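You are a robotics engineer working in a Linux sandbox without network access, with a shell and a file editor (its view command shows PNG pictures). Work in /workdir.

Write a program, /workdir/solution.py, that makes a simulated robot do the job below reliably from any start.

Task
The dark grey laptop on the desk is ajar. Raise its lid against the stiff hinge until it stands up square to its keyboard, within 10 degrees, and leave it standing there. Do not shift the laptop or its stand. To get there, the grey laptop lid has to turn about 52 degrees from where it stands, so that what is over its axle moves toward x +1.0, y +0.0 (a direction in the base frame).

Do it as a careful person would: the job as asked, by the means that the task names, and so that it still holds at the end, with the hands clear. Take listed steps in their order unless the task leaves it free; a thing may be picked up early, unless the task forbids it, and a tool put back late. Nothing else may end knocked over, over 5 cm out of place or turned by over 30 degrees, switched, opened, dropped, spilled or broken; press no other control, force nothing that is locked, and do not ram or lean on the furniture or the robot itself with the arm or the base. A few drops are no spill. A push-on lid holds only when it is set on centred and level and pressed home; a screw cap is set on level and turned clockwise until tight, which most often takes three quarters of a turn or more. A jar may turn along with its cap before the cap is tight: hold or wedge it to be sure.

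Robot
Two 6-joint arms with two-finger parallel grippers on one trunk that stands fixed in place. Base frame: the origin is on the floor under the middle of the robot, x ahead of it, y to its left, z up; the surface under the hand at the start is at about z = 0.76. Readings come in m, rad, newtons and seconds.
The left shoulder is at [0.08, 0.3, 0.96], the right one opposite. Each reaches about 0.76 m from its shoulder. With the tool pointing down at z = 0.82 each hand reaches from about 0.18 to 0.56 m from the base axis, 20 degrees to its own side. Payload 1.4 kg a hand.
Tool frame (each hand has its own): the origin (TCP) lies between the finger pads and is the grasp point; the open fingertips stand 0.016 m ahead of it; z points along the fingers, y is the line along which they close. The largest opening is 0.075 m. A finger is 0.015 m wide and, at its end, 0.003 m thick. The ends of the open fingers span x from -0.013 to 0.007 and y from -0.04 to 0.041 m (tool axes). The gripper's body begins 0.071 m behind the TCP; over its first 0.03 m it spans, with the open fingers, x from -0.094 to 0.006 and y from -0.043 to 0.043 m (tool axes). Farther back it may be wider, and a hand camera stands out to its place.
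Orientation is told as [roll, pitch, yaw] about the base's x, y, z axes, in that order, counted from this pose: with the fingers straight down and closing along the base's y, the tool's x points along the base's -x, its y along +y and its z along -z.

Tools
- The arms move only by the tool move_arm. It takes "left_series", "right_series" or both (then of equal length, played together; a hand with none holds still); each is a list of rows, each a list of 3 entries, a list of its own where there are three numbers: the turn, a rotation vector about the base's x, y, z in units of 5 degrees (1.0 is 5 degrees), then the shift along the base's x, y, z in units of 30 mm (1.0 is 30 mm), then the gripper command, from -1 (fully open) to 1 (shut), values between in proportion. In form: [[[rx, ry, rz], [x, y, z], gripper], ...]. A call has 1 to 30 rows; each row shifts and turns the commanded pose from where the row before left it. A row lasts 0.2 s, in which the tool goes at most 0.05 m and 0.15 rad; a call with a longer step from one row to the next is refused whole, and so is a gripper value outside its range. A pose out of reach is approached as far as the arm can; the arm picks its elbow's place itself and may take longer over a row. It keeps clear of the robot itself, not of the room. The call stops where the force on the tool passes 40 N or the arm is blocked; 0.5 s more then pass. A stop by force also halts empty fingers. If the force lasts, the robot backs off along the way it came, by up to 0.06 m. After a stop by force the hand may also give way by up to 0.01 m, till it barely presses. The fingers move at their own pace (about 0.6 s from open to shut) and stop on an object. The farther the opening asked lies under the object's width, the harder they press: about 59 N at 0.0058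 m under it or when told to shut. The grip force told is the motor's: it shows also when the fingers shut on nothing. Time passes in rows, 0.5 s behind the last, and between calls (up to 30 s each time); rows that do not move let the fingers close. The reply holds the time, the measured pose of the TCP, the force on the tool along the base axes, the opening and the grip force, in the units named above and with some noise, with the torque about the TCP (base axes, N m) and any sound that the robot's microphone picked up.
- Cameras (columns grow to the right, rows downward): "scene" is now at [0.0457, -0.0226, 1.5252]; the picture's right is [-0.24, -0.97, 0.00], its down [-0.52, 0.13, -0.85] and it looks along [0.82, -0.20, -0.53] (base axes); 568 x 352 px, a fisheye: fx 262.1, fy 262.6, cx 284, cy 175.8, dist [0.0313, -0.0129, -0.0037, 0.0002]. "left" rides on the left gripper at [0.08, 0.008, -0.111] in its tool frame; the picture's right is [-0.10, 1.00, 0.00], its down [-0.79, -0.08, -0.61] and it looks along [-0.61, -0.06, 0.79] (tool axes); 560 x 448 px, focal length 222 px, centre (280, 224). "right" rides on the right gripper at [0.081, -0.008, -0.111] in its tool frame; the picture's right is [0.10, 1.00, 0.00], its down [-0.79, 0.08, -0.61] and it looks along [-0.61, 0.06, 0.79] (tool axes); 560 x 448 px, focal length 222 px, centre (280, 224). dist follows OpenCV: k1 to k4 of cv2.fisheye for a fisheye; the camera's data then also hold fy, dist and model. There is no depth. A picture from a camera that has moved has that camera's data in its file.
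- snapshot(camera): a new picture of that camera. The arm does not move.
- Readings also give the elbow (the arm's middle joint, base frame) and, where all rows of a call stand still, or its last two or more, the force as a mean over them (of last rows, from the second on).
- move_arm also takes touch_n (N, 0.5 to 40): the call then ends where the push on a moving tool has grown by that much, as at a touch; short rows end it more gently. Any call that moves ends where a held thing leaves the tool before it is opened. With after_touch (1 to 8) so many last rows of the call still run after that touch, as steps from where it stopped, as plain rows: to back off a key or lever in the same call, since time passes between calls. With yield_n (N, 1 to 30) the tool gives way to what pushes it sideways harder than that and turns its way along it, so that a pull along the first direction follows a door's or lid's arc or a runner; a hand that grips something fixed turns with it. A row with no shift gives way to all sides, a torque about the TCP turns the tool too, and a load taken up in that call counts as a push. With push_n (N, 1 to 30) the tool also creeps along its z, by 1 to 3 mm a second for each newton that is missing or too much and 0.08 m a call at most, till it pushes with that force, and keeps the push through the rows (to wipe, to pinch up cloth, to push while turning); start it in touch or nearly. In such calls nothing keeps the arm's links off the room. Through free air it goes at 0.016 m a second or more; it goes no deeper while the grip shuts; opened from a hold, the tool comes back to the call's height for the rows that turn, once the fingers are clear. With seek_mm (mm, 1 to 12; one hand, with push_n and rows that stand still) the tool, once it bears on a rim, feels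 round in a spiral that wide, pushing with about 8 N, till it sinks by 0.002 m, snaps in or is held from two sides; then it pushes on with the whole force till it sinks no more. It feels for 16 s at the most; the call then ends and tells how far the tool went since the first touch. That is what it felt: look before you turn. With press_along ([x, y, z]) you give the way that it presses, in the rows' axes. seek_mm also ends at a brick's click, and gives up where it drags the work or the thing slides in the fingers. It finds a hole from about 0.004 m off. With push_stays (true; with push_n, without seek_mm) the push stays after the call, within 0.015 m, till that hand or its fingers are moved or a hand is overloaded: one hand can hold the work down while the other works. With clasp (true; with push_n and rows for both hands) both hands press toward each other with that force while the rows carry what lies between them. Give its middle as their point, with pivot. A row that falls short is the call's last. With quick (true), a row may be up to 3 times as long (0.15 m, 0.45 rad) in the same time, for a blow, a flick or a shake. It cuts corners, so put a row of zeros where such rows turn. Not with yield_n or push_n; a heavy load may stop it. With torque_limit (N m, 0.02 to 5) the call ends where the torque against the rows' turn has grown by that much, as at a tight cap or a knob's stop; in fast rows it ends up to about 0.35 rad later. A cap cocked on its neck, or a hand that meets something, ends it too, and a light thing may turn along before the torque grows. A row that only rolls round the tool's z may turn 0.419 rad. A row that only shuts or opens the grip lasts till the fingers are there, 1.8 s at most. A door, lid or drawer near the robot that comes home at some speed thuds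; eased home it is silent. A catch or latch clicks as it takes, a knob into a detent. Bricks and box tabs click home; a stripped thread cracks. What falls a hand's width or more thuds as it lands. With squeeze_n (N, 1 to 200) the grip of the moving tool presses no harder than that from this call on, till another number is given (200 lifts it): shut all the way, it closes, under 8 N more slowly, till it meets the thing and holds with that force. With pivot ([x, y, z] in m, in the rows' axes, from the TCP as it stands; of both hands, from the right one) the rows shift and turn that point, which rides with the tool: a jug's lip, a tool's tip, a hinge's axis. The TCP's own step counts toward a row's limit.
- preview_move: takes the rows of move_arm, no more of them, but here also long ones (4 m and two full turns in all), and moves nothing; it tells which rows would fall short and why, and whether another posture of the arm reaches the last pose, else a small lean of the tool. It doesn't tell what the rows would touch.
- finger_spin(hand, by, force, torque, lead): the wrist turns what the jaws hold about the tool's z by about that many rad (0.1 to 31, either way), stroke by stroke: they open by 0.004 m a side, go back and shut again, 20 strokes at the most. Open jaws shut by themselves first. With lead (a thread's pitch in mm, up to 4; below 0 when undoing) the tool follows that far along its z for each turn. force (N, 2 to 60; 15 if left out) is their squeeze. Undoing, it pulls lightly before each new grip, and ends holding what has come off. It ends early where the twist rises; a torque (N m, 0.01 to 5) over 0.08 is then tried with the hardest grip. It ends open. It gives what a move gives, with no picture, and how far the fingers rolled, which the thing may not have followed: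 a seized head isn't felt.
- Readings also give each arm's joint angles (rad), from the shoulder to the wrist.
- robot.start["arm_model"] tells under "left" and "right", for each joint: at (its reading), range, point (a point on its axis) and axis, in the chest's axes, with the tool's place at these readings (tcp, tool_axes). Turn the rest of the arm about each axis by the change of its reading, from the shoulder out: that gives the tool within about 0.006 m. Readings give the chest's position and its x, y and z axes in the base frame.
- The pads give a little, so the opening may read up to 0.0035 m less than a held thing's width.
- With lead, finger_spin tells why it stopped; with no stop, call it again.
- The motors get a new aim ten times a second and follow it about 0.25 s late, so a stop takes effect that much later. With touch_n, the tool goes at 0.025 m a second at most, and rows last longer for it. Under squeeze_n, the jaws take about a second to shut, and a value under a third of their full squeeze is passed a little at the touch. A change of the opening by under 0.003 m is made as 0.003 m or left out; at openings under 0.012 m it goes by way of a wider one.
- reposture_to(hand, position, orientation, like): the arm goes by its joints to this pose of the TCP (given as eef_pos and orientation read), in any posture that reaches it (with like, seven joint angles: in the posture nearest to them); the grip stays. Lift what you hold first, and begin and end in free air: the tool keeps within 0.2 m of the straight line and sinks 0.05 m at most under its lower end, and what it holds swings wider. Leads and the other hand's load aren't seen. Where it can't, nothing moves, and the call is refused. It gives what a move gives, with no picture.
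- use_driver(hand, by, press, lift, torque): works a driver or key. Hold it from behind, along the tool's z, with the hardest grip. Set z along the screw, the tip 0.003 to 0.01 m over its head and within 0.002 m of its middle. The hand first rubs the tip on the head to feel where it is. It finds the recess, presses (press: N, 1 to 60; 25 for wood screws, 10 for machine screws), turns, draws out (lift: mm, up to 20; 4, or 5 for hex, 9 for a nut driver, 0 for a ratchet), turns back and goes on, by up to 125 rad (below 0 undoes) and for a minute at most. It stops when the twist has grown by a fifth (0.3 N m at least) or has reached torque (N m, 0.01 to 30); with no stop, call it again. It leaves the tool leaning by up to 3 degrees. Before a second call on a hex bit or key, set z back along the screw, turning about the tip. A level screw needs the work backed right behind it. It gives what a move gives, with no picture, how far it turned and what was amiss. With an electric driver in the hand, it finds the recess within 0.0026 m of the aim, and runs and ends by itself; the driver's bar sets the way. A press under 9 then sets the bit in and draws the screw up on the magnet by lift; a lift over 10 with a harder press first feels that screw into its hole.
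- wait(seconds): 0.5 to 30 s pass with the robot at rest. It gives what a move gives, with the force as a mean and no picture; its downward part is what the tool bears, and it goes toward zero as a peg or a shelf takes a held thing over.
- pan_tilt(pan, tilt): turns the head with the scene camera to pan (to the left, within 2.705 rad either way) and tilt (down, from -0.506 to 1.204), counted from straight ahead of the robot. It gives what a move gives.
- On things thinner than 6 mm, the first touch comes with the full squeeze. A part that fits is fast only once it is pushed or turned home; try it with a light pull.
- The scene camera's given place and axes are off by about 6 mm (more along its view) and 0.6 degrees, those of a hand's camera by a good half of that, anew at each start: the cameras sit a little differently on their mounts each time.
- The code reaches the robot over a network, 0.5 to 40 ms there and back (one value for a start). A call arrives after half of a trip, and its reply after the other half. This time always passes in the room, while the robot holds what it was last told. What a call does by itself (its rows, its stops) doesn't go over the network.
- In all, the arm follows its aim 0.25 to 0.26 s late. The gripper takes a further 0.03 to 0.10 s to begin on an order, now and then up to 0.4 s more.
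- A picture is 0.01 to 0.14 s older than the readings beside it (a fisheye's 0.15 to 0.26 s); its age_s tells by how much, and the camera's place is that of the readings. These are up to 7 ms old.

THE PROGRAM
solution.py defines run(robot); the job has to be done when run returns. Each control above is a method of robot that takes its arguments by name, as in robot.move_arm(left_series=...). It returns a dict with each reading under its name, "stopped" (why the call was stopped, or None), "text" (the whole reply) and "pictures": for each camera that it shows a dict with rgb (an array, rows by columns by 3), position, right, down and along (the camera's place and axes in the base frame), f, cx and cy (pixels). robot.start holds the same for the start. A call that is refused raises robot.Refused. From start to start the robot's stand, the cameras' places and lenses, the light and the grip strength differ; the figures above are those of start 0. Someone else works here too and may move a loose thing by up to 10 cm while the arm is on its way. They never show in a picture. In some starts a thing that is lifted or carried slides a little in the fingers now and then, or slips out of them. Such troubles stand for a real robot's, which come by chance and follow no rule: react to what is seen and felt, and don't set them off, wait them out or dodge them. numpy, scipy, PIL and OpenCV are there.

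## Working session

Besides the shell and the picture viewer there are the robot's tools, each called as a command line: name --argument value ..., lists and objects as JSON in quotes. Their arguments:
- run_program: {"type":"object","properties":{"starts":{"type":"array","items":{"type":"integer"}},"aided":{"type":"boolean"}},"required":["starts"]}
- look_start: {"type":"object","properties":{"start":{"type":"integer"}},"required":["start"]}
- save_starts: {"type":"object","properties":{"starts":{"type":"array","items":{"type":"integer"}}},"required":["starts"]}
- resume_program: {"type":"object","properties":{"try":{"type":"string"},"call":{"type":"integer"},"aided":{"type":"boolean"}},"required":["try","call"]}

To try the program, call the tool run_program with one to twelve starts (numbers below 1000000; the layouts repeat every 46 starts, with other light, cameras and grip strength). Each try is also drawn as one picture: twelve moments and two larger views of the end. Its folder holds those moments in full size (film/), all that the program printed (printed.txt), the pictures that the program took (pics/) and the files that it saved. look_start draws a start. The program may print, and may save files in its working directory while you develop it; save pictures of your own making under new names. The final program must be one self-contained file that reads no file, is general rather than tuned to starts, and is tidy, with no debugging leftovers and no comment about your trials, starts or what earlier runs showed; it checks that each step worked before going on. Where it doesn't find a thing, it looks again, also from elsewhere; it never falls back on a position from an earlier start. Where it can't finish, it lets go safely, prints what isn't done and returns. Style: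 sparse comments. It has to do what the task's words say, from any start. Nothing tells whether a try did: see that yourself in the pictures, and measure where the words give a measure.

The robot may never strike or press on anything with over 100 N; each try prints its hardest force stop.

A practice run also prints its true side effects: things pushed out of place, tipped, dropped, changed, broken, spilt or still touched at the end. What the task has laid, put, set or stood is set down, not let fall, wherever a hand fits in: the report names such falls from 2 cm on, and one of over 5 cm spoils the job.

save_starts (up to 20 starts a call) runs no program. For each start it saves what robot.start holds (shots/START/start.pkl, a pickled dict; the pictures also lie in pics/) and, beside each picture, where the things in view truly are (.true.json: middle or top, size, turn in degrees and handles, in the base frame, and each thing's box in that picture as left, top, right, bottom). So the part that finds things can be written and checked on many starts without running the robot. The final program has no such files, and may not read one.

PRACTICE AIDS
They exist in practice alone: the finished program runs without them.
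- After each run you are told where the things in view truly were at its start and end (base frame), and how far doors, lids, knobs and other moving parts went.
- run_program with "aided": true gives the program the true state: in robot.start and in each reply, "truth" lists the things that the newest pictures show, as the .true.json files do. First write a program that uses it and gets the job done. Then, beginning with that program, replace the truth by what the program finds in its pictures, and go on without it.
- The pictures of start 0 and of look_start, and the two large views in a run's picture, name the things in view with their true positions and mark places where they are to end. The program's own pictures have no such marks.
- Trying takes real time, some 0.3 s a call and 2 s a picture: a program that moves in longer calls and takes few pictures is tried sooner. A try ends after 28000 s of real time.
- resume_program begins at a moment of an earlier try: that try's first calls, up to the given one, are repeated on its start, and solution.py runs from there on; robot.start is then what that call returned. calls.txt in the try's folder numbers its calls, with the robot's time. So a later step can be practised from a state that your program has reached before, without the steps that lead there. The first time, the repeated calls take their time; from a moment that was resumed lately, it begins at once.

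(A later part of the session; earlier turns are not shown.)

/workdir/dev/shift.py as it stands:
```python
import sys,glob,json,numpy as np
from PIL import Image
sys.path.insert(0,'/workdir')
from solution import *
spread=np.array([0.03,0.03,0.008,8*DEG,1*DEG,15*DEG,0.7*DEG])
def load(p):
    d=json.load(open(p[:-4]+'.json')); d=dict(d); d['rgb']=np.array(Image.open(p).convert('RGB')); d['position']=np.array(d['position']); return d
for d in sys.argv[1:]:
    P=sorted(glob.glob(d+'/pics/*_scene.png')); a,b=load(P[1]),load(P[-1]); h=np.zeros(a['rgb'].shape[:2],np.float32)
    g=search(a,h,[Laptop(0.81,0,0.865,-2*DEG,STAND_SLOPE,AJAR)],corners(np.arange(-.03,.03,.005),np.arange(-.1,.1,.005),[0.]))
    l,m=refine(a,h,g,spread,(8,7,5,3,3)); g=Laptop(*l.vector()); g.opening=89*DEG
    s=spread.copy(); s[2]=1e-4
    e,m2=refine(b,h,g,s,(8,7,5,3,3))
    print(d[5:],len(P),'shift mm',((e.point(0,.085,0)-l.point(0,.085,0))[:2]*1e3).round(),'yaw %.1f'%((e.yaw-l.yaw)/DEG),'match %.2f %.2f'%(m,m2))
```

run_program --starts '[460,461,463,464,466,467,469,470,472,473,475,476]'

```text
start 460: the program ran to its end; ended at 124 s after 64 calls; force stops 0; side effects: none; picture: runs/049_start460/film.png
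truly, at the start (base frame, m): grey laptop lid middle [0.718, 0.044, 0.898], turned to 38.0 degrees (shut 0.0, open 100.0); mouse pad middle [0.578, -0.278, 0.762], turned -98.0 degrees; computer mouse middle [0.615, -0.317, 0.781], turned -100.0 degrees; fineliner pen middle [0.666, 0.414, 0.844], turned 179.0 degrees; fineliner pen middle [0.685, 0.386, 0.85], turned -109.0 degrees; fineliner pen middle [0.671, 0.432, 0.847], turned 143.0 degrees; fineliner pen middle [0.686, 0.443, 0.85], turned 107.0 degrees; fineliner pen middle [0.719, 0.396, 0.85], turned -37.0 degrees; fineliner pen middle [0.704, 0.441, 0.841], turned 71.0 degrees; fineliner pen middle [0.725, 0.414, 0.847], turned -1.0 degrees; fineliner pen middle [0.719, 0.431, 0.844], turned 35.0 degrees; notepad middle [0.782, 0.29, 0.763], turned -96.0 degrees; grey laptop middle [0.738, 0.043, 0.827], turned -92.0 degrees; laptop stand middle [0.728, 0.044, 0.809], turned -92.0 degrees; laptop charging plug middle [0.831, 0.188, 0.882], turned -92.0 degrees
truly, at the end (base frame, m): grey laptop lid middle [0.772, 0.042, 0.958], turned to 87.7 degrees (shut 0.0, open 100.0); mouse pad middle [0.578, -0.278, 0.762], turned -98.0 degrees; computer mouse middle [0.615, -0.317, 0.781], turned -100.0 degrees; fineliner pen middle [0.671, 0.398, 0.841], turned -145.0 degrees; fineliner pen middle [0.666, 0.414, 0.844], turned 179.0 degrees; fineliner pen middle [0.685, 0.386, 0.85], turned -109.0 degrees; fineliner pen middle [0.671, 0.432, 0.847], turned 143.0 degrees; fineliner pen middle [0.703, 0.387, 0.841], turned -73.0 degrees; fineliner pen middle [0.686, 0.443, 0.85], turned 107.0 degrees; fineliner pen middle [0.719, 0.396, 0.85], turned -37.0 degrees; fineliner pen middle [0.704, 0.441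, 0.841], turned 71.0 degrees; fineliner pen middle [0.725, 0.414, 0.847], turned -1.0 degrees; pen cup middle [0.695, 0.414, 0.807], turned -90.0 degrees; fineliner pen middle [0.719, 0.431, 0.844], turned 35.0 degrees; notepad middle [0.782, 0.29, 0.763], turned -96.0 degrees; cat figurine middle [0.43, -0.635, 1.242], turned -160.0 degrees
truly, parts that move: grey laptop lid turns from 0 (shut) to 100 (open) degrees: 38 at the start, 37.6 to 87.7 on the way, 87.7 at the end; grey laptop power key slides from 0 (shut) to 2 (open) mm: -0 at the start, -0 to -0 on the way, -0 at the end
Done: the lid stands at 87 degrees.

start 461: the program ran to its end; ended at 101 s after 59 calls; force stops 0; side effects: none; picture: runs/049_start461/film.png
truly, at the start (base frame, m): grey laptop lid middle [0.718, -0.056, 0.898], turned to 38.0 degrees (shut 0.0, open 100.0); mouse pad middle [0.578, -0.378, 0.762], turned -98.0 degrees; fineliner pen middle [0.666, 0.314, 0.844], turned 179.0 degrees; fineliner pen middle [0.671, 0.298, 0.841], turned -145.0 degrees; fineliner pen middle [0.671, 0.332, 0.847], turned 143.0 degrees; fineliner pen middle [0.685, 0.286, 0.85], turned -109.0 degrees; fineliner pen middle [0.703, 0.287, 0.841], turned -73.0 degrees; pen cup middle [0.695, 0.314, 0.807], turned -90.0 degrees; fineliner pen middle [0.719, 0.331, 0.844], turned 35.0 degrees; fineliner pen middle [0.725, 0.314, 0.847], turned -1.0 degrees; headset middle [0.731, 0.53, 0.781], turned -80.0 degrees; grey laptop power key middle [0.792, -0.211, 0.86], slid to -0.0 (shut 0.0, open 0.002); notepad middle [0.782, 0.19, 0.763], turned -96.0 degrees; grey laptop middle [0.738, -0.057, 0.827], turned -92.0 degrees; laptop stand middle [0.728, -0.056, 0.809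], turned -92.0 degrees; round speaker middle [0.805, 0.385, 0.78], turned -90.0 degrees
truly, at the end (base frame, m): grey laptop lid middle [0.774, -0.058, 0.959], turned to 89.1 degrees (shut 0.0, open 100.0); mouse pad middle [0.578, -0.378, 0.762], turned -98.0 degrees; fineliner pen middle [0.666, 0.314, 0.844], turned 179.0 degrees; fineliner pen middle [0.671, 0.332, 0.847], turned 143.0 degrees; fineliner pen middle [0.671, 0.298, 0.841], turned -145.0 degrees; fineliner pen middle [0.685, 0.286, 0.85], turned -109.0 degrees; fineliner pen middle [0.686, 0.343, 0.85], turned 107.0 degrees; computer mouse middle [0.615, -0.417, 0.781], turned -100.0 degrees; fineliner pen middle [0.703, 0.287, 0.841], turned -73.0 degrees; fineliner pen middle [0.704, 0.341, 0.841], turned 71.0 degrees; fineliner pen middle [0.719, 0.296, 0.85], turned -37.0 degrees; fineliner pen middle [0.719, 0.331, 0.844], turned 35.0 degrees; fineliner pen middle [0.725, 0.314, 0.847], turned -1.0 degrees; pen cup middle [0.695, 0.314, 0.807], turned -90.0 degrees; headset middle [0.731, 0.53, 0.781], turned -80.0 degrees; grey laptop middle [0.738, -0.056, 0.827], turned -92.0 degrees
truly, parts that move: grey laptop lid turns from 0 (shut) to 100 (open) degrees: 38 at the start, 37.6 to 89.1 on the way, 89.1 at the end; grey laptop power key slides from 0 (shut) to 2 (open) mm: -0 at the start, -0 to -0 on the way, -0 at the end
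Done: the lid stands at 88 degrees.

start 463: the program ran to its end; ended at 107 s after 61 calls; force stops 0; side effects: none; picture: runs/049_start463/film.png
truly, at the start (base frame, m): grey laptop lid middle [0.718, 0.044, 0.898], turned to 38.0 degrees (shut 0.0, open 100.0); mouse pad middle [0.578, -0.278, 0.762], turned -98.0 degrees; computer mouse middle [0.615, -0.317, 0.781], turned -100.0 degrees; fineliner pen middle [0.671, 0.398, 0.841], turned -145.0 degrees; fineliner pen middle [0.666, 0.414, 0.844], turned 179.0 degrees; fineliner pen middle [0.685, 0.386, 0.85], turned -109.0 degrees; fineliner pen middle [0.671, 0.432, 0.847], turned 143.0 degrees; fineliner pen middle [0.703, 0.387, 0.841], turned -73.0 degrees; fineliner pen middle [0.686, 0.443, 0.85], turned 107.0 degrees; fineliner pen middle [0.719, 0.396, 0.85], turned -37.0 degrees; fineliner pen middle [0.704, 0.441, 0.841], turned 71.0 degrees; fineliner pen middle [0.725, 0.414, 0.847], turned -1.0 degrees; fineliner pen middle [0.719, 0.431, 0.844], turned 35.0 degrees; notepad middle [0.782, 0.29, 0.763], turned -96.0 degrees; grey laptop middle [0.738, 0.043, 0.827], turned -92.0 degrees; laptop stand middle [0.728, 0.044, 0.809], turned -92.0 degrees
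truly, at the end (base frame, m): grey laptop lid middle [0.776, 0.042, 0.96], turned to 90.5 degrees (shut 0.0, open 100.0); mouse pad middle [0.578, -0.278, 0.762], turned -98.0 degrees; computer mouse middle [0.615, -0.317, 0.781], turned -100.0 degrees; fineliner pen middle [0.671, 0.398, 0.841], turned -145.0 degrees; fineliner pen middle [0.666, 0.414, 0.844], turned 179.0 degrees; fineliner pen middle [0.685, 0.386, 0.85], turned -109.0 degrees; fineliner pen middle [0.671, 0.432, 0.847], turned 143.0 degrees; fineliner pen middle [0.703, 0.387, 0.841], turned -73.0 degrees; fineliner pen middle [0.686, 0.443, 0.85], turned 107.0 degrees; fineliner pen middle [0.719, 0.396, 0.85], turned -37.0 degrees; fineliner pen middle [0.704, 0.441, 0.841], turned 71.0 degrees; fineliner pen middle [0.725, 0.414, 0.847], turned -1.0 degrees; pen cup middle [0.695, 0.414, 0.807], turned -90.0 degrees; fineliner pen middle [0.719, 0.431, 0.844], turned 35.0 degrees; notepad middle [0.782, 0.29, 0.763], turned -96.0 degrees; cat figurine middle [0.43, -0.635, 1.242], turned -160.0 degrees
truly, parts that move: grey laptop lid turns from 0 (shut) to 100 (open) degrees: 38 at the start, 37.6 to 90.5 on the way, 90.5 at the end; grey laptop power key slides from 0 (shut) to 2 (open) mm: -0 at the start, -0 to -0 on the way, -0 at the end
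Done: the lid stands at 89 degrees.

start 464: the program ran to its end; ended at 100 s after 60 calls; force stops 0; side effects: none; picture: runs/049_start464/film.png
truly, at the start (base frame, m): grey laptop lid middle [0.718, -0.056, 0.898], turned to 38.0 degrees (shut 0.0, open 100.0); mouse pad middle [0.578, -0.378, 0.762], turned -98.0 degrees; fineliner pen middle [0.666, 0.314, 0.844], turned 179.0 degrees; fineliner pen middle [0.671, 0.298, 0.841], turned -145.0 degrees; fineliner pen middle [0.671, 0.332, 0.847], turned 143.0 degrees; fineliner pen middle [0.685, 0.286, 0.85], turned -109.0 degrees; fineliner pen middle [0.703, 0.287, 0.841], turned -73.0 degrees; pen cup middle [0.695, 0.314, 0.807], turned -90.0 degrees; fineliner pen middle [0.704, 0.341, 0.841], turned 71.0 degrees; fineliner pen middle [0.719, 0.296, 0.85], turned -37.0 degrees; fineliner pen middle [0.719, 0.331, 0.844], turned 35.0 degrees; fineliner pen middle [0.725, 0.314, 0.847], turned -1.0 degrees; grey laptop power key middle [0.792, -0.211, 0.86], slid to -0.0 (shut 0.0, open 0.002); notepad middle [0.782, 0.19, 0.763], turned -96.0 degrees; grey laptop middle [0.738, -0.057, 0.827], turned -92.0 degrees; laptop stand middle [0.728, -0.056, 0.809], turned -92.0 degrees
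truly, at the end (base frame, m): grey laptop lid middle [0.775, -0.058, 0.96], turned to 89.9 degrees (shut 0.0, open 100.0); fineliner pen middle [0.666, 0.314, 0.844], turned 179.0 degrees; fineliner pen middle [0.671, 0.332, 0.847], turned 143.0 degrees; fineliner pen middle [0.671, 0.298, 0.841], turned -145.0 degrees; mouse pad middle [0.578, -0.378, 0.762], turned -98.0 degrees; fineliner pen middle [0.685, 0.286, 0.85], turned -109.0 degrees; fineliner pen middle [0.686, 0.343, 0.85], turned 107.0 degrees; computer mouse middle [0.615, -0.417, 0.781], turned -100.0 degrees; fineliner pen middle [0.703, 0.287, 0.841], turned -73.0 degrees; fineliner pen middle [0.704, 0.341, 0.841], turned 71.0 degrees; fineliner pen middle [0.719, 0.296, 0.85], turned -37.0 degrees; fineliner pen middle [0.719, 0.331, 0.844], turned 35.0 degrees; fineliner pen middle [0.725, 0.314, 0.847], turned -1.0 degrees; pen cup middle [0.695, 0.314, 0.807], turned -90.0 degrees; headset middle [0.731, 0.53, 0.781], turned -80.0 degrees; grey laptop middle [0.738, -0.057, 0.827], turned -92.0 degrees
truly, parts that move: grey laptop lid turns from 0 (shut) to 100 (open) degrees: 38 at the start, 37.6 to 89.9 on the way, 89.9 at the end; grey laptop power key slides from 0 (shut) to 2 (open) mm: -0 at the start, -0 to -0 on the way, -0 at the end
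Done: the lid stands at 89 degrees.

start 466: the program ran to its end; ended at 108 s after 60 calls; force stops 0; side effects: none; picture: runs/049_start466/film.png
truly, at the start (base frame, m): grey laptop lid middle [0.718, 0.044, 0.898], turned to 38.0 degrees (shut 0.0, open 100.0); mouse pad middle [0.578, -0.278, 0.762], turned -98.0 degrees; computer mouse middle [0.615, -0.317, 0.781], turned -100.0 degrees; fineliner pen middle [0.671, 0.398, 0.841], turned -145.0 degrees; fineliner pen middle [0.685, 0.386, 0.85], turned -109.0 degrees; fineliner pen middle [0.686, 0.443, 0.85], turned 107.0 degrees; pen cup middle [0.695, 0.414, 0.807], turned -90.0 degrees; notepad middle [0.782, 0.29, 0.763], turned -96.0 degrees; grey laptop middle [0.738, 0.043, 0.827], turned -92.0 degrees; laptop stand middle [0.728, 0.044, 0.809], turned -92.0 degrees; laptop charging plug middle [0.831, 0.188, 0.882], turned -92.0 degrees
truly, at the end (base frame, m): grey laptop lid middle [0.783, 0.042, 0.963], turned to 94.8 degrees (shut 0.0, open 100.0); mouse pad middle [0.578, -0.278, 0.762], turned -98.0 degrees; computer mouse middle [0.615, -0.317, 0.781], turned -100.0 degrees; fineliner pen middle [0.671, 0.398, 0.841], turned -145.0 degrees; fineliner pen middle [0.666, 0.414, 0.844], turned 179.0 degrees; fineliner pen middle [0.685, 0.386, 0.85], turned -109.0 degrees; fineliner pen middle [0.671, 0.432, 0.847], turned 143.0 degrees; fineliner pen middle [0.703, 0.387, 0.841], turned -73.0 degrees; fineliner pen middle [0.686, 0.443, 0.85], turned 107.0 degrees; fineliner pen middle [0.719, 0.396, 0.85], turned -37.0 degrees; fineliner pen middle [0.704, 0.441, 0.841], turned 71.0 degrees; fineliner pen middle [0.725, 0.414, 0.847], turned -1.0 degrees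; fineliner pen middle [0.719, 0.431, 0.844], turned 35.0 degrees; pen cup middle [0.695, 0.414, 0.807], turned -90.0 degrees; cat figurine middle [0.43, -0.635, 1.242], turned -160.0 degrees; notepad middle [0.782, 0.29, 0.763], turned -96.0 degrees
truly, parts that move: grey laptop lid turns from 0 (shut) to 100 (open) degrees: 38 at the start, 37.6 to 94.8 on the way, 94.8 at the end; grey laptop power key slides from 0 (shut) to 2 (open) mm: -0 at the start, -0 to -0 on the way, -0 at the end
Done: the lid stands at 94 degrees.

start 467: the program ran to its end; ended at 100 s after 58 calls; force stops 0; side effects: none; picture: runs/049_start467/film.png
truly, at the start (base frame, m): grey laptop lid middle [0.718, -0.056, 0.898], turned to 38.0 degrees (shut 0.0, open 100.0); mouse pad middle [0.578, -0.378, 0.762], turned -98.0 degrees; fineliner pen middle [0.666, 0.314, 0.844], turned 179.0 degrees; fineliner pen middle [0.671, 0.298, 0.841], turned -145.0 degrees; fineliner pen middle [0.671, 0.332, 0.847], turned 143.0 degrees; fineliner pen middle [0.685, 0.286, 0.85], turned -109.0 degrees; pen cup middle [0.695, 0.314, 0.807], turned -90.0 degrees; fineliner pen middle [0.704, 0.341, 0.841], turned 71.0 degrees; fineliner pen middle [0.719, 0.331, 0.844], turned 35.0 degrees; fineliner pen middle [0.725, 0.314, 0.847], turned -1.0 degrees; headset middle [0.731, 0.53, 0.781], turned -80.0 degrees; grey laptop power key middle [0.792, -0.211, 0.86], slid to -0.0 (shut 0.0, open 0.002); notepad middle [0.782, 0.19, 0.763], turned -96.0 degrees; grey laptop middle [0.738, -0.057, 0.827], turned -92.0 degrees; laptop stand middle [0.728, -0.056, 0.809], turned -92.0 degrees; round speaker middle [0.805, 0.385, 0.78], turned -90.0 degrees
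truly, at the end (base frame, m): grey laptop lid middle [0.775, -0.058, 0.96], turned to 90.0 degrees (shut 0.0, open 100.0); fineliner pen middle [0.666, 0.314, 0.844], turned 179.0 degrees; fineliner pen middle [0.671, 0.332, 0.847], turned 143.0 degrees; fineliner pen middle [0.671, 0.298, 0.841], turned -145.0 degrees; mouse pad middle [0.578, -0.378, 0.762], turned -98.0 degrees; fineliner pen middle [0.685, 0.286, 0.85], turned -109.0 degrees; fineliner pen middle [0.686, 0.343, 0.85], turned 107.0 degrees; computer mouse middle [0.615, -0.417, 0.781], turned -100.0 degrees; fineliner pen middle [0.703, 0.287, 0.841], turned -73.0 degrees; fineliner pen middle [0.704, 0.341, 0.841], turned 71.0 degrees; fineliner pen middle [0.719, 0.296, 0.85], turned -37.0 degrees; fineliner pen middle [0.719, 0.331, 0.844], turned 35.0 degrees; fineliner pen middle [0.725, 0.314, 0.847], turned -1.0 degrees; pen cup middle [0.695, 0.314, 0.807], turned -90.0 degrees; headset middle [0.731, 0.53, 0.781], turned -80.0 degrees; grey laptop middle [0.738, -0.056, 0.827], turned -92.0 degrees
truly, parts that move: grey laptop lid turns from 0 (shut) to 100 (open) degrees: 38 at the start, 37.6 to 90 on the way, 90 at the end; grey laptop power key slides from 0 (shut) to 2 (open) mm: -0 at the start, -0 to -0 on the way, -0 at the end
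Done: the lid stands at 90 degrees.

start 469: the program ran to its end; ended at 103 s after 60 calls; force stops 0; side effects: none; picture: runs/049_start469/film.png
truly, at the start (base frame, m): grey laptop lid middle [0.718, 0.044, 0.898], turned to 38.0 degrees (shut 0.0, open 100.0); mouse pad middle [0.578, -0.278, 0.762], turned -98.0 degrees; computer mouse middle [0.615, -0.317, 0.781], turned -100.0 degrees; fineliner pen middle [0.671, 0.398, 0.841], turned -145.0 degrees; fineliner pen middle [0.666, 0.414, 0.844], turned 179.0 degrees; fineliner pen middle [0.685, 0.386, 0.85], turned -109.0 degrees; fineliner pen middle [0.671, 0.432, 0.847], turned 143.0 degrees; fineliner pen middle [0.686, 0.443, 0.85], turned 107.0 degrees; pen cup middle [0.695, 0.414, 0.807], turned -90.0 degrees; fineliner pen middle [0.719, 0.396, 0.85], turned -37.0 degrees; fineliner pen middle [0.704, 0.441, 0.841], turned 71.0 degrees; fineliner pen middle [0.725, 0.414, 0.847], turned -1.0 degrees; fineliner pen middle [0.719, 0.431, 0.844], turned 35.0 degrees; notepad middle [0.782, 0.29, 0.763], turned -96.0 degrees; grey laptop middle [0.738, 0.043, 0.827], turned -92.0 degrees; laptop stand middle [0.728, 0.044, 0.809], turned -92.0 degrees
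truly, at the end (base frame, m): grey laptop lid middle [0.776, 0.042, 0.96], turned to 90.6 degrees (shut 0.0, open 100.0); mouse pad middle [0.578, -0.278, 0.762], turned -98.0 degrees; computer mouse middle [0.615, -0.317, 0.781], turned -100.0 degrees; fineliner pen middle [0.671, 0.398, 0.841], turned -145.0 degrees; fineliner pen middle [0.666, 0.414, 0.844], turned 179.0 degrees; fineliner pen middle [0.685, 0.386, 0.85], turned -109.0 degrees; fineliner pen middle [0.703, 0.387, 0.841], turned -73.0 degrees; fineliner pen middle [0.686, 0.443, 0.85], turned 107.0 degrees; fineliner pen middle [0.719, 0.396, 0.85], turned -37.0 degrees; fineliner pen middle [0.704, 0.441, 0.841], turned 71.0 degrees; fineliner pen middle [0.725, 0.414, 0.847], turned -1.0 degrees; pen cup middle [0.695, 0.414, 0.807], turned -90.0 degrees; fineliner pen middle [0.719, 0.431, 0.844], turned 35.0 degrees; notepad middle [0.782, 0.29, 0.763], turned -96.0 degrees; grey laptop middle [0.738, 0.044, 0.827], turned -92.0 degrees; cat figurine middle [0.43, -0.635, 1.242], turned -160.0 degrees
truly, parts that move: grey laptop lid turns from 0 (shut) to 100 (open) degrees: 38 at the start, 37.6 to 90.6 on the way, 90.6 at the end; grey laptop power key slides from 0 (shut) to 2 (open) mm: -0 at the start, -0 to -0 on the way, -0 at the end
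Done: the lid stands at 89 degrees.

start 470: the program ran to its end; ended at 128 s after 66 calls; force stops 0; side effects: none; picture: runs/049_start470/film.png
truly, at the start (base frame, m): grey laptop lid middle [0.718, -0.056, 0.898], turned to 38.0 degrees (shut 0.0, open 100.0); mouse pad middle [0.578, -0.378, 0.762], turned -98.0 degrees; fineliner pen middle [0.666, 0.314, 0.844], turned 179.0 degrees; fineliner pen middle [0.671, 0.298, 0.841], turned -145.0 degrees; fineliner pen middle [0.671, 0.332, 0.847], turned 143.0 degrees; fineliner pen middle [0.685, 0.286, 0.85], turned -109.0 degrees; fineliner pen middle [0.686, 0.343, 0.85], turned 107.0 degrees; fineliner pen middle [0.703, 0.287, 0.841], turned -73.0 degrees; pen cup middle [0.695, 0.314, 0.807], turned -90.0 degrees; fineliner pen middle [0.704, 0.341, 0.841], turned 71.0 degrees; fineliner pen middle [0.719, 0.296, 0.85], turned -37.0 degrees; fineliner pen middle [0.719, 0.331, 0.844], turned 35.0 degrees; fineliner pen middle [0.725, 0.314, 0.847], turned -1.0 degrees; headset middle [0.731, 0.53, 0.781], turned -80.0 degrees; notepad middle [0.782, 0.19, 0.763], turned -96.0 degrees; grey laptop middle [0.738, -0.057, 0.827], turned -92.0 degrees
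truly, at the end (base frame, m): grey laptop lid middle [0.776, -0.058, 0.96], turned to 89.5 degrees (shut 0.0, open 100.0); fineliner pen middle [0.666, 0.314, 0.844], turned 179.0 degrees; fineliner pen middle [0.671, 0.332, 0.847], turned 143.0 degrees; fineliner pen middle [0.671, 0.298, 0.841], turned -145.0 degrees; mouse pad middle [0.578, -0.378, 0.762], turned -98.0 degrees; fineliner pen middle [0.685, 0.286, 0.85], turned -109.0 degrees; fineliner pen middle [0.686, 0.343, 0.85], turned 107.0 degrees; computer mouse middle [0.615, -0.417, 0.781], turned -100.0 degrees; fineliner pen middle [0.703, 0.287, 0.841], turned -73.0 degrees; fineliner pen middle [0.704, 0.341, 0.841], turned 71.0 degrees; fineliner pen middle [0.719, 0.296, 0.85], turned -37.0 degrees; fineliner pen middle [0.719, 0.331, 0.844], turned 35.0 degrees; fineliner pen middle [0.725, 0.314, 0.847], turned -1.0 degrees; pen cup middle [0.695, 0.314, 0.807], turned -90.0 degrees; headset middle [0.731, 0.53, 0.781], turned -80.0 degrees; grey laptop middle [0.74, -0.057, 0.827], turned -92.0 degrees
truly, parts that move: grey laptop lid turns from 0 (shut) to 100 (open) degrees: 38 at the start, 37.6 to 89.5 on the way, 89.5 at the end
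Done: the lid stands at 89 degrees.

start 472: the program ran to its end; ended at 129 s after 66 calls; force stops 0; side effects: none; picture: runs/049_start472/film.png
truly, at the start (base frame, m): grey laptop lid middle [0.718, 0.044, 0.898], turned to 38.0 degrees (shut 0.0, open 100.0); mouse pad middle [0.578, -0.278, 0.762], turned -98.0 degrees; computer mouse middle [0.615, -0.317, 0.781], turned -100.0 degrees; fineliner pen middle [0.666, 0.414, 0.844], turned 179.0 degrees; fineliner pen middle [0.671, 0.432, 0.847], turned 143.0 degrees; fineliner pen middle [0.686, 0.443, 0.85], turned 107.0 degrees; fineliner pen middle [0.719, 0.396, 0.85], turned -37.0 degrees; fineliner pen middle [0.704, 0.441, 0.841], turned 71.0 degrees; fineliner pen middle [0.725, 0.414, 0.847], turned -1.0 degrees; fineliner pen middle [0.719, 0.431, 0.844], turned 35.0 degrees; notepad middle [0.782, 0.29, 0.763], turned -96.0 degrees; grey laptop middle [0.738, 0.043, 0.827], turned -92.0 degrees; laptop stand middle [0.728, 0.044, 0.809], turned -92.0 degrees; laptop charging plug middle [0.831, 0.188, 0.882], turned -92.0 degrees
truly, at the end (base frame, m): grey laptop lid middle [0.775, 0.042, 0.96], turned to 90.1 degrees (shut 0.0, open 100.0); mouse pad middle [0.578, -0.278, 0.762], turned -98.0 degrees; computer mouse middle [0.615, -0.317, 0.781], turned -100.0 degrees; fineliner pen middle [0.666, 0.414, 0.844], turned 179.0 degrees; fineliner pen middle [0.671, 0.398, 0.841], turned -145.0 degrees; fineliner pen middle [0.685, 0.386, 0.85], turned -109.0 degrees; fineliner pen middle [0.671, 0.432, 0.847], turned 143.0 degrees; fineliner pen middle [0.703, 0.387, 0.841], turned -73.0 degrees; fineliner pen middle [0.686, 0.443, 0.85], turned 107.0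 degrees; fineliner pen middle [0.719, 0.396, 0.85], turned -37.0 degrees; fineliner pen middle [0.704, 0.441, 0.841], turned 71.0 degrees; fineliner pen middle [0.725, 0.414, 0.847], turned -1.0 degrees; fineliner pen middle [0.719, 0.431, 0.844], turned 35.0 degrees; pen cup middle [0.695, 0.414, 0.807], turned -90.0 degrees; notepad middle [0.782, 0.29, 0.763], turned -96.0 degrees; cat figurine middle [0.43, -0.635, 1.242], turned -160.0 degrees
truly, parts that move: grey laptop lid turns from 0 (shut) to 100 (open) degrees: 38 at the start, 37.6 to 90.1 on the way, 90.1 at the end; grey laptop power key slides from 0 (shut) to 2 (open) mm: -0 at the start, -0 to -0 on the way, -0 at the end
Done: the lid stands at 89 degrees.

start 473: the program ran to its end; ended at 99 s after 57 calls; force stops 0; side effects: none; picture: runs/049_start473/film.png
truly, at the start (base frame, m): grey laptop lid middle [0.718, -0.056, 0.898], turned to 38.0 degrees (shut 0.0, open 100.0); mouse pad middle [0.578, -0.378, 0.762], turned -98.0 degrees; fineliner pen middle [0.666, 0.314, 0.844], turned 179.0 degrees; fineliner pen middle [0.671, 0.298, 0.841], turned -145.0 degrees; fineliner pen middle [0.671, 0.332, 0.847], turned 143.0 degrees; fineliner pen middle [0.685, 0.286, 0.85], turned -109.0 degrees; fineliner pen middle [0.703, 0.287, 0.841], turned -73.0 degrees; pen cup middle [0.695, 0.314, 0.807], turned -90.0 degrees; fineliner pen middle [0.704, 0.341, 0.841], turned 71.0 degrees; fineliner pen middle [0.719, 0.296, 0.85], turned -37.0 degrees; fineliner pen middle [0.719, 0.331, 0.844], turned 35.0 degrees; fineliner pen middle [0.725, 0.314, 0.847], turned -1.0 degrees; headset middle [0.731, 0.53, 0.781], turned -80.0 degrees; notepad middle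 [0.782, 0.19, 0.763], turned -96.0 degrees; grey laptop middle [0.738, -0.057, 0.827], turned -92.0 degrees; laptop stand middle [0.728, -0.056, 0.809], turned -92.0 degrees
truly, at the end (base frame, m): grey laptop lid middle [0.777, -0.058, 0.961], turned to 91.2 degrees (shut 0.0, open 100.0); fineliner pen middle [0.666, 0.314, 0.844], turned 179.0 degrees; fineliner pen middle [0.671, 0.332, 0.847], turned 143.0 degrees; fineliner pen middle [0.671, 0.298, 0.841], turned -145.0 degrees; mouse pad middle [0.578, -0.378, 0.762], turned -98.0 degrees; fineliner pen middle [0.685, 0.286, 0.85], turned -109.0 degrees; fineliner pen middle [0.686, 0.343, 0.85], turned 107.0 degrees; computer mouse middle [0.615, -0.417, 0.781], turned -100.0 degrees; fineliner pen middle [0.703, 0.287, 0.841], turned -73.0 degrees; fineliner pen middle [0.704, 0.341, 0.841], turned 71.0 degrees; fineliner pen middle [0.719, 0.296, 0.85], turned -37.0 degrees; fineliner pen middle [0.719, 0.331, 0.844], turned 35.0 degrees; fineliner pen middle [0.725, 0.314, 0.847], turned -1.0 degrees; pen cup middle [0.695, 0.314, 0.807], turned -90.0 degrees; headset middle [0.731, 0.53, 0.781], turned -80.0 degrees; notepad middle [0.782, 0.19, 0.763], turned -96.0 degrees
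truly, parts that move: grey laptop lid turns from 0 (shut) to 100 (open) degrees: 38 at the start, 37.6 to 91.2 on the way, 91.2 at the end; grey laptop power key slides from 0 (shut) to 2 (open) mm: -0 at the start, -0 to -0 on the way, -0 at the end
Done: the lid stands at 90 degrees.

start 475: the program ran to its end; ended at 102 s after 59 calls; force stops 0; side effects: none; picture: runs/049_start475/film.png
truly, at the start (base frame, m): grey laptop lid middle [0.718, 0.044, 0.898], turned to 38.0 degrees (shut 0.0, open 100.0); mouse pad middle [0.578, -0.278, 0.762], turned -98.0 degrees; computer mouse middle [0.615, -0.317, 0.781], turned -100.0 degrees; fineliner pen middle [0.666, 0.414, 0.844], turned 179.0 degrees; fineliner pen middle [0.671, 0.432, 0.847], turned 143.0 degrees; fineliner pen middle [0.686, 0.443, 0.85], turned 107.0 degrees; pen cup middle [0.695, 0.414, 0.807], turned -90.0 degrees; fineliner pen middle [0.704, 0.441, 0.841], turned 71.0 degrees; fineliner pen middle [0.719, 0.431, 0.844], turned 35.0 degrees; notepad middle [0.782, 0.29, 0.763], turned -96.0 degrees; grey laptop middle [0.738, 0.043, 0.827], turned -92.0 degrees; laptop stand middle [0.728, 0.044, 0.809], turned -92.0 degrees
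truly, at the end (base frame, m): grey laptop lid middle [0.776, 0.042, 0.96], turned to 90.2 degrees (shut 0.0, open 100.0); mouse pad middle [0.578, -0.278, 0.762], turned -98.0 degrees; computer mouse middle [0.615, -0.317, 0.781], turned -100.0 degrees; fineliner pen middle [0.666, 0.414, 0.844], turned 179.0 degrees; fineliner pen middle [0.671, 0.398, 0.841], turned -145.0 degrees; fineliner pen middle [0.685, 0.386, 0.85], turned -109.0 degrees; fineliner pen middle [0.671, 0.432, 0.847], turned 143.0 degrees; fineliner pen middle [0.703, 0.387, 0.841], turned -73.0 degrees; fineliner pen middle [0.686, 0.443, 0.85], turned 107.0 degrees; fineliner pen middle [0.719, 0.396, 0.85], turned -37.0 degrees; fineliner pen middle [0.704, 0.441, 0.841], turned 71.0 degrees; fineliner pen middle [0.725, 0.414, 0.847], turned -1.0 degrees; pen cup middle [0.695, 0.414, 0.807], turned -90.0 degrees; fineliner pen middle [0.719, 0.431, 0.844], turned 35.0 degrees; cat figurine middle [0.43, -0.635, 1.242], turned -160.0 degrees; lighthouse figurine middle [0.512, -0.635, 1.247], turned -160.0 degrees
truly, parts that move: grey laptop lid turns from 0 (shut) to 100 (open) degrees: 38 at the start, 37.6 to 90.2 on the way, 90.2 at the end; grey laptop power key slides from 0 (shut) to 2 (open) mm: -0 at the start, -0 to -0 on the way, -0 at the end
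Done: the lid stands at 89 degrees.

start 476: the program ran to its end; ended at 125 s after 65 calls; force stops 0; side effects: none; picture: runs/049_start476/film.png
truly, at the start (base frame, m): grey laptop lid middle [0.718, -0.056, 0.898], turned to 38.0 degrees (shut 0.0, open 100.0); mouse pad middle [0.578, -0.378, 0.762], turned -98.0 degrees; computer mouse middle [0.615, -0.417, 0.781], turned -100.0 degrees; fineliner pen middle [0.666, 0.314, 0.844], turned 179.0 degrees; fineliner pen middle [0.671, 0.298, 0.841], turned -145.0 degrees; fineliner pen middle [0.671, 0.332, 0.847], turned 143.0 degrees; fineliner pen middle [0.685, 0.286, 0.85], turned -109.0 degrees; fineliner pen middle [0.703, 0.287, 0.841], turned -73.0 degrees; pen cup middle [0.695, 0.314, 0.807], turned -90.0 degrees; fineliner pen middle [0.719, 0.331, 0.844], turned 35.0 degrees; fineliner pen middle [0.725, 0.314, 0.847], turned -1.0 degrees; headset middle [0.731, 0.53, 0.781], turned -80.0 degrees; notepad middle [0.782, 0.19, 0.763], turned -96.0 degrees; grey laptop middle [0.738, -0.057, 0.827], turned -92.0 degrees; laptop stand middle [0.728, -0.056, 0.809], turned -92.0 degrees; round speaker middle [0.805, 0.385, 0.78], turned -90.0 degrees
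truly, at the end (base frame, m): grey laptop lid middle [0.776, -0.058, 0.96], turned to 89.5 degrees (shut 0.0, open 100.0); fineliner pen middle [0.666, 0.314, 0.844], turned 179.0 degrees; fineliner pen middle [0.671, 0.332, 0.847], turned 143.0 degrees; mouse pad middle [0.578, -0.378, 0.762], turned -98.0 degrees; fineliner pen middle [0.671, 0.298, 0.841], turned -145.0 degrees; fineliner pen middle [0.685, 0.286, 0.85], turned -109.0 degrees; fineliner pen middle [0.686, 0.343, 0.85], turned 107.0 degrees; computer mouse middle [0.615, -0.417, 0.781], turned -100.0 degrees; fineliner pen middle [0.703, 0.287, 0.841], turned -73.0 degrees; fineliner pen middle [0.704, 0.341, 0.841], turned 71.0 degrees; fineliner pen middle [0.719, 0.296, 0.85], turned -37.0 degrees; fineliner pen middle [0.719, 0.331, 0.844], turned 35.0 degrees; fineliner pen middle [0.725, 0.314, 0.847], turned -1.0 degrees; pen cup middle [0.695, 0.314, 0.807], turned -90.0 degrees; headset middle [0.731, 0.53, 0.781], turned -80.0 degrees; grey laptop middle [0.74, -0.056, 0.827], turned -92.0 degrees
truly, parts that move: grey laptop lid turns from 0 (shut) to 100 (open) degrees: 38 at the start, 37.6 to 89.5 on the way, 89.5 at the end
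Done: the lid stands at 89 degrees.
```

```bash
cd /workdir && python dev/shift.py runs/049*; md5sum solution.py
```

```text
049_start460 3 shift mm [-1.  0.] yaw -0.1 match 0.93 0.95
049_start461 3 shift mm [-1.  0.] yaw 0.0 match 0.89 0.93
049_start463 3 shift mm [-1.  0.] yaw -1.0 match 0.92 0.86
049_start464 4 shift mm [-1. -0.] yaw -0.1 match 0.91 0.89
049_start466 3 shift mm [-1.  0.] yaw -0.2 match 0.92 0.94
049_start467 3 shift mm [-1.  0.] yaw -0.0 match 0.89 0.88
049_start469 3 shift mm [-1.  0.] yaw 0.1 match 0.92 0.86
049_start470 3 shift mm [1. 0.] yaw 0.1 match 0.91 0.92
049_start472 3 shift mm [-1. -0.] yaw 0.3 match 0.91 0.87
049_start473 3 shift mm [-1.  0.] yaw 0.1 match 0.89 0.88
049_start475 3 shift mm [-1.  0.] yaw -0.1 match 0.92 0.89
049_start476 3 shift mm [0. 0.] yaw -0.0 match 0.90 0.90
9d13814f4b7b6e96779c14181a17c7b5  solution.py
```

```bash
cd /workdir && md5sum solution.py dev/final_v2.py && python -m py_compile solution.py && wc -l solution.py && grep -nE "open\(|pickle|truth|imwrite|\.save|np\.load" solution.py; echo "grep rc: $?"
```

```text
9d13814f4b7b6e96779c14181a17c7b5  solution.py
9d13814f4b7b6e96779c14181a17c7b5  dev/final_v2.py
596 solution.py
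grep rc: 1
```

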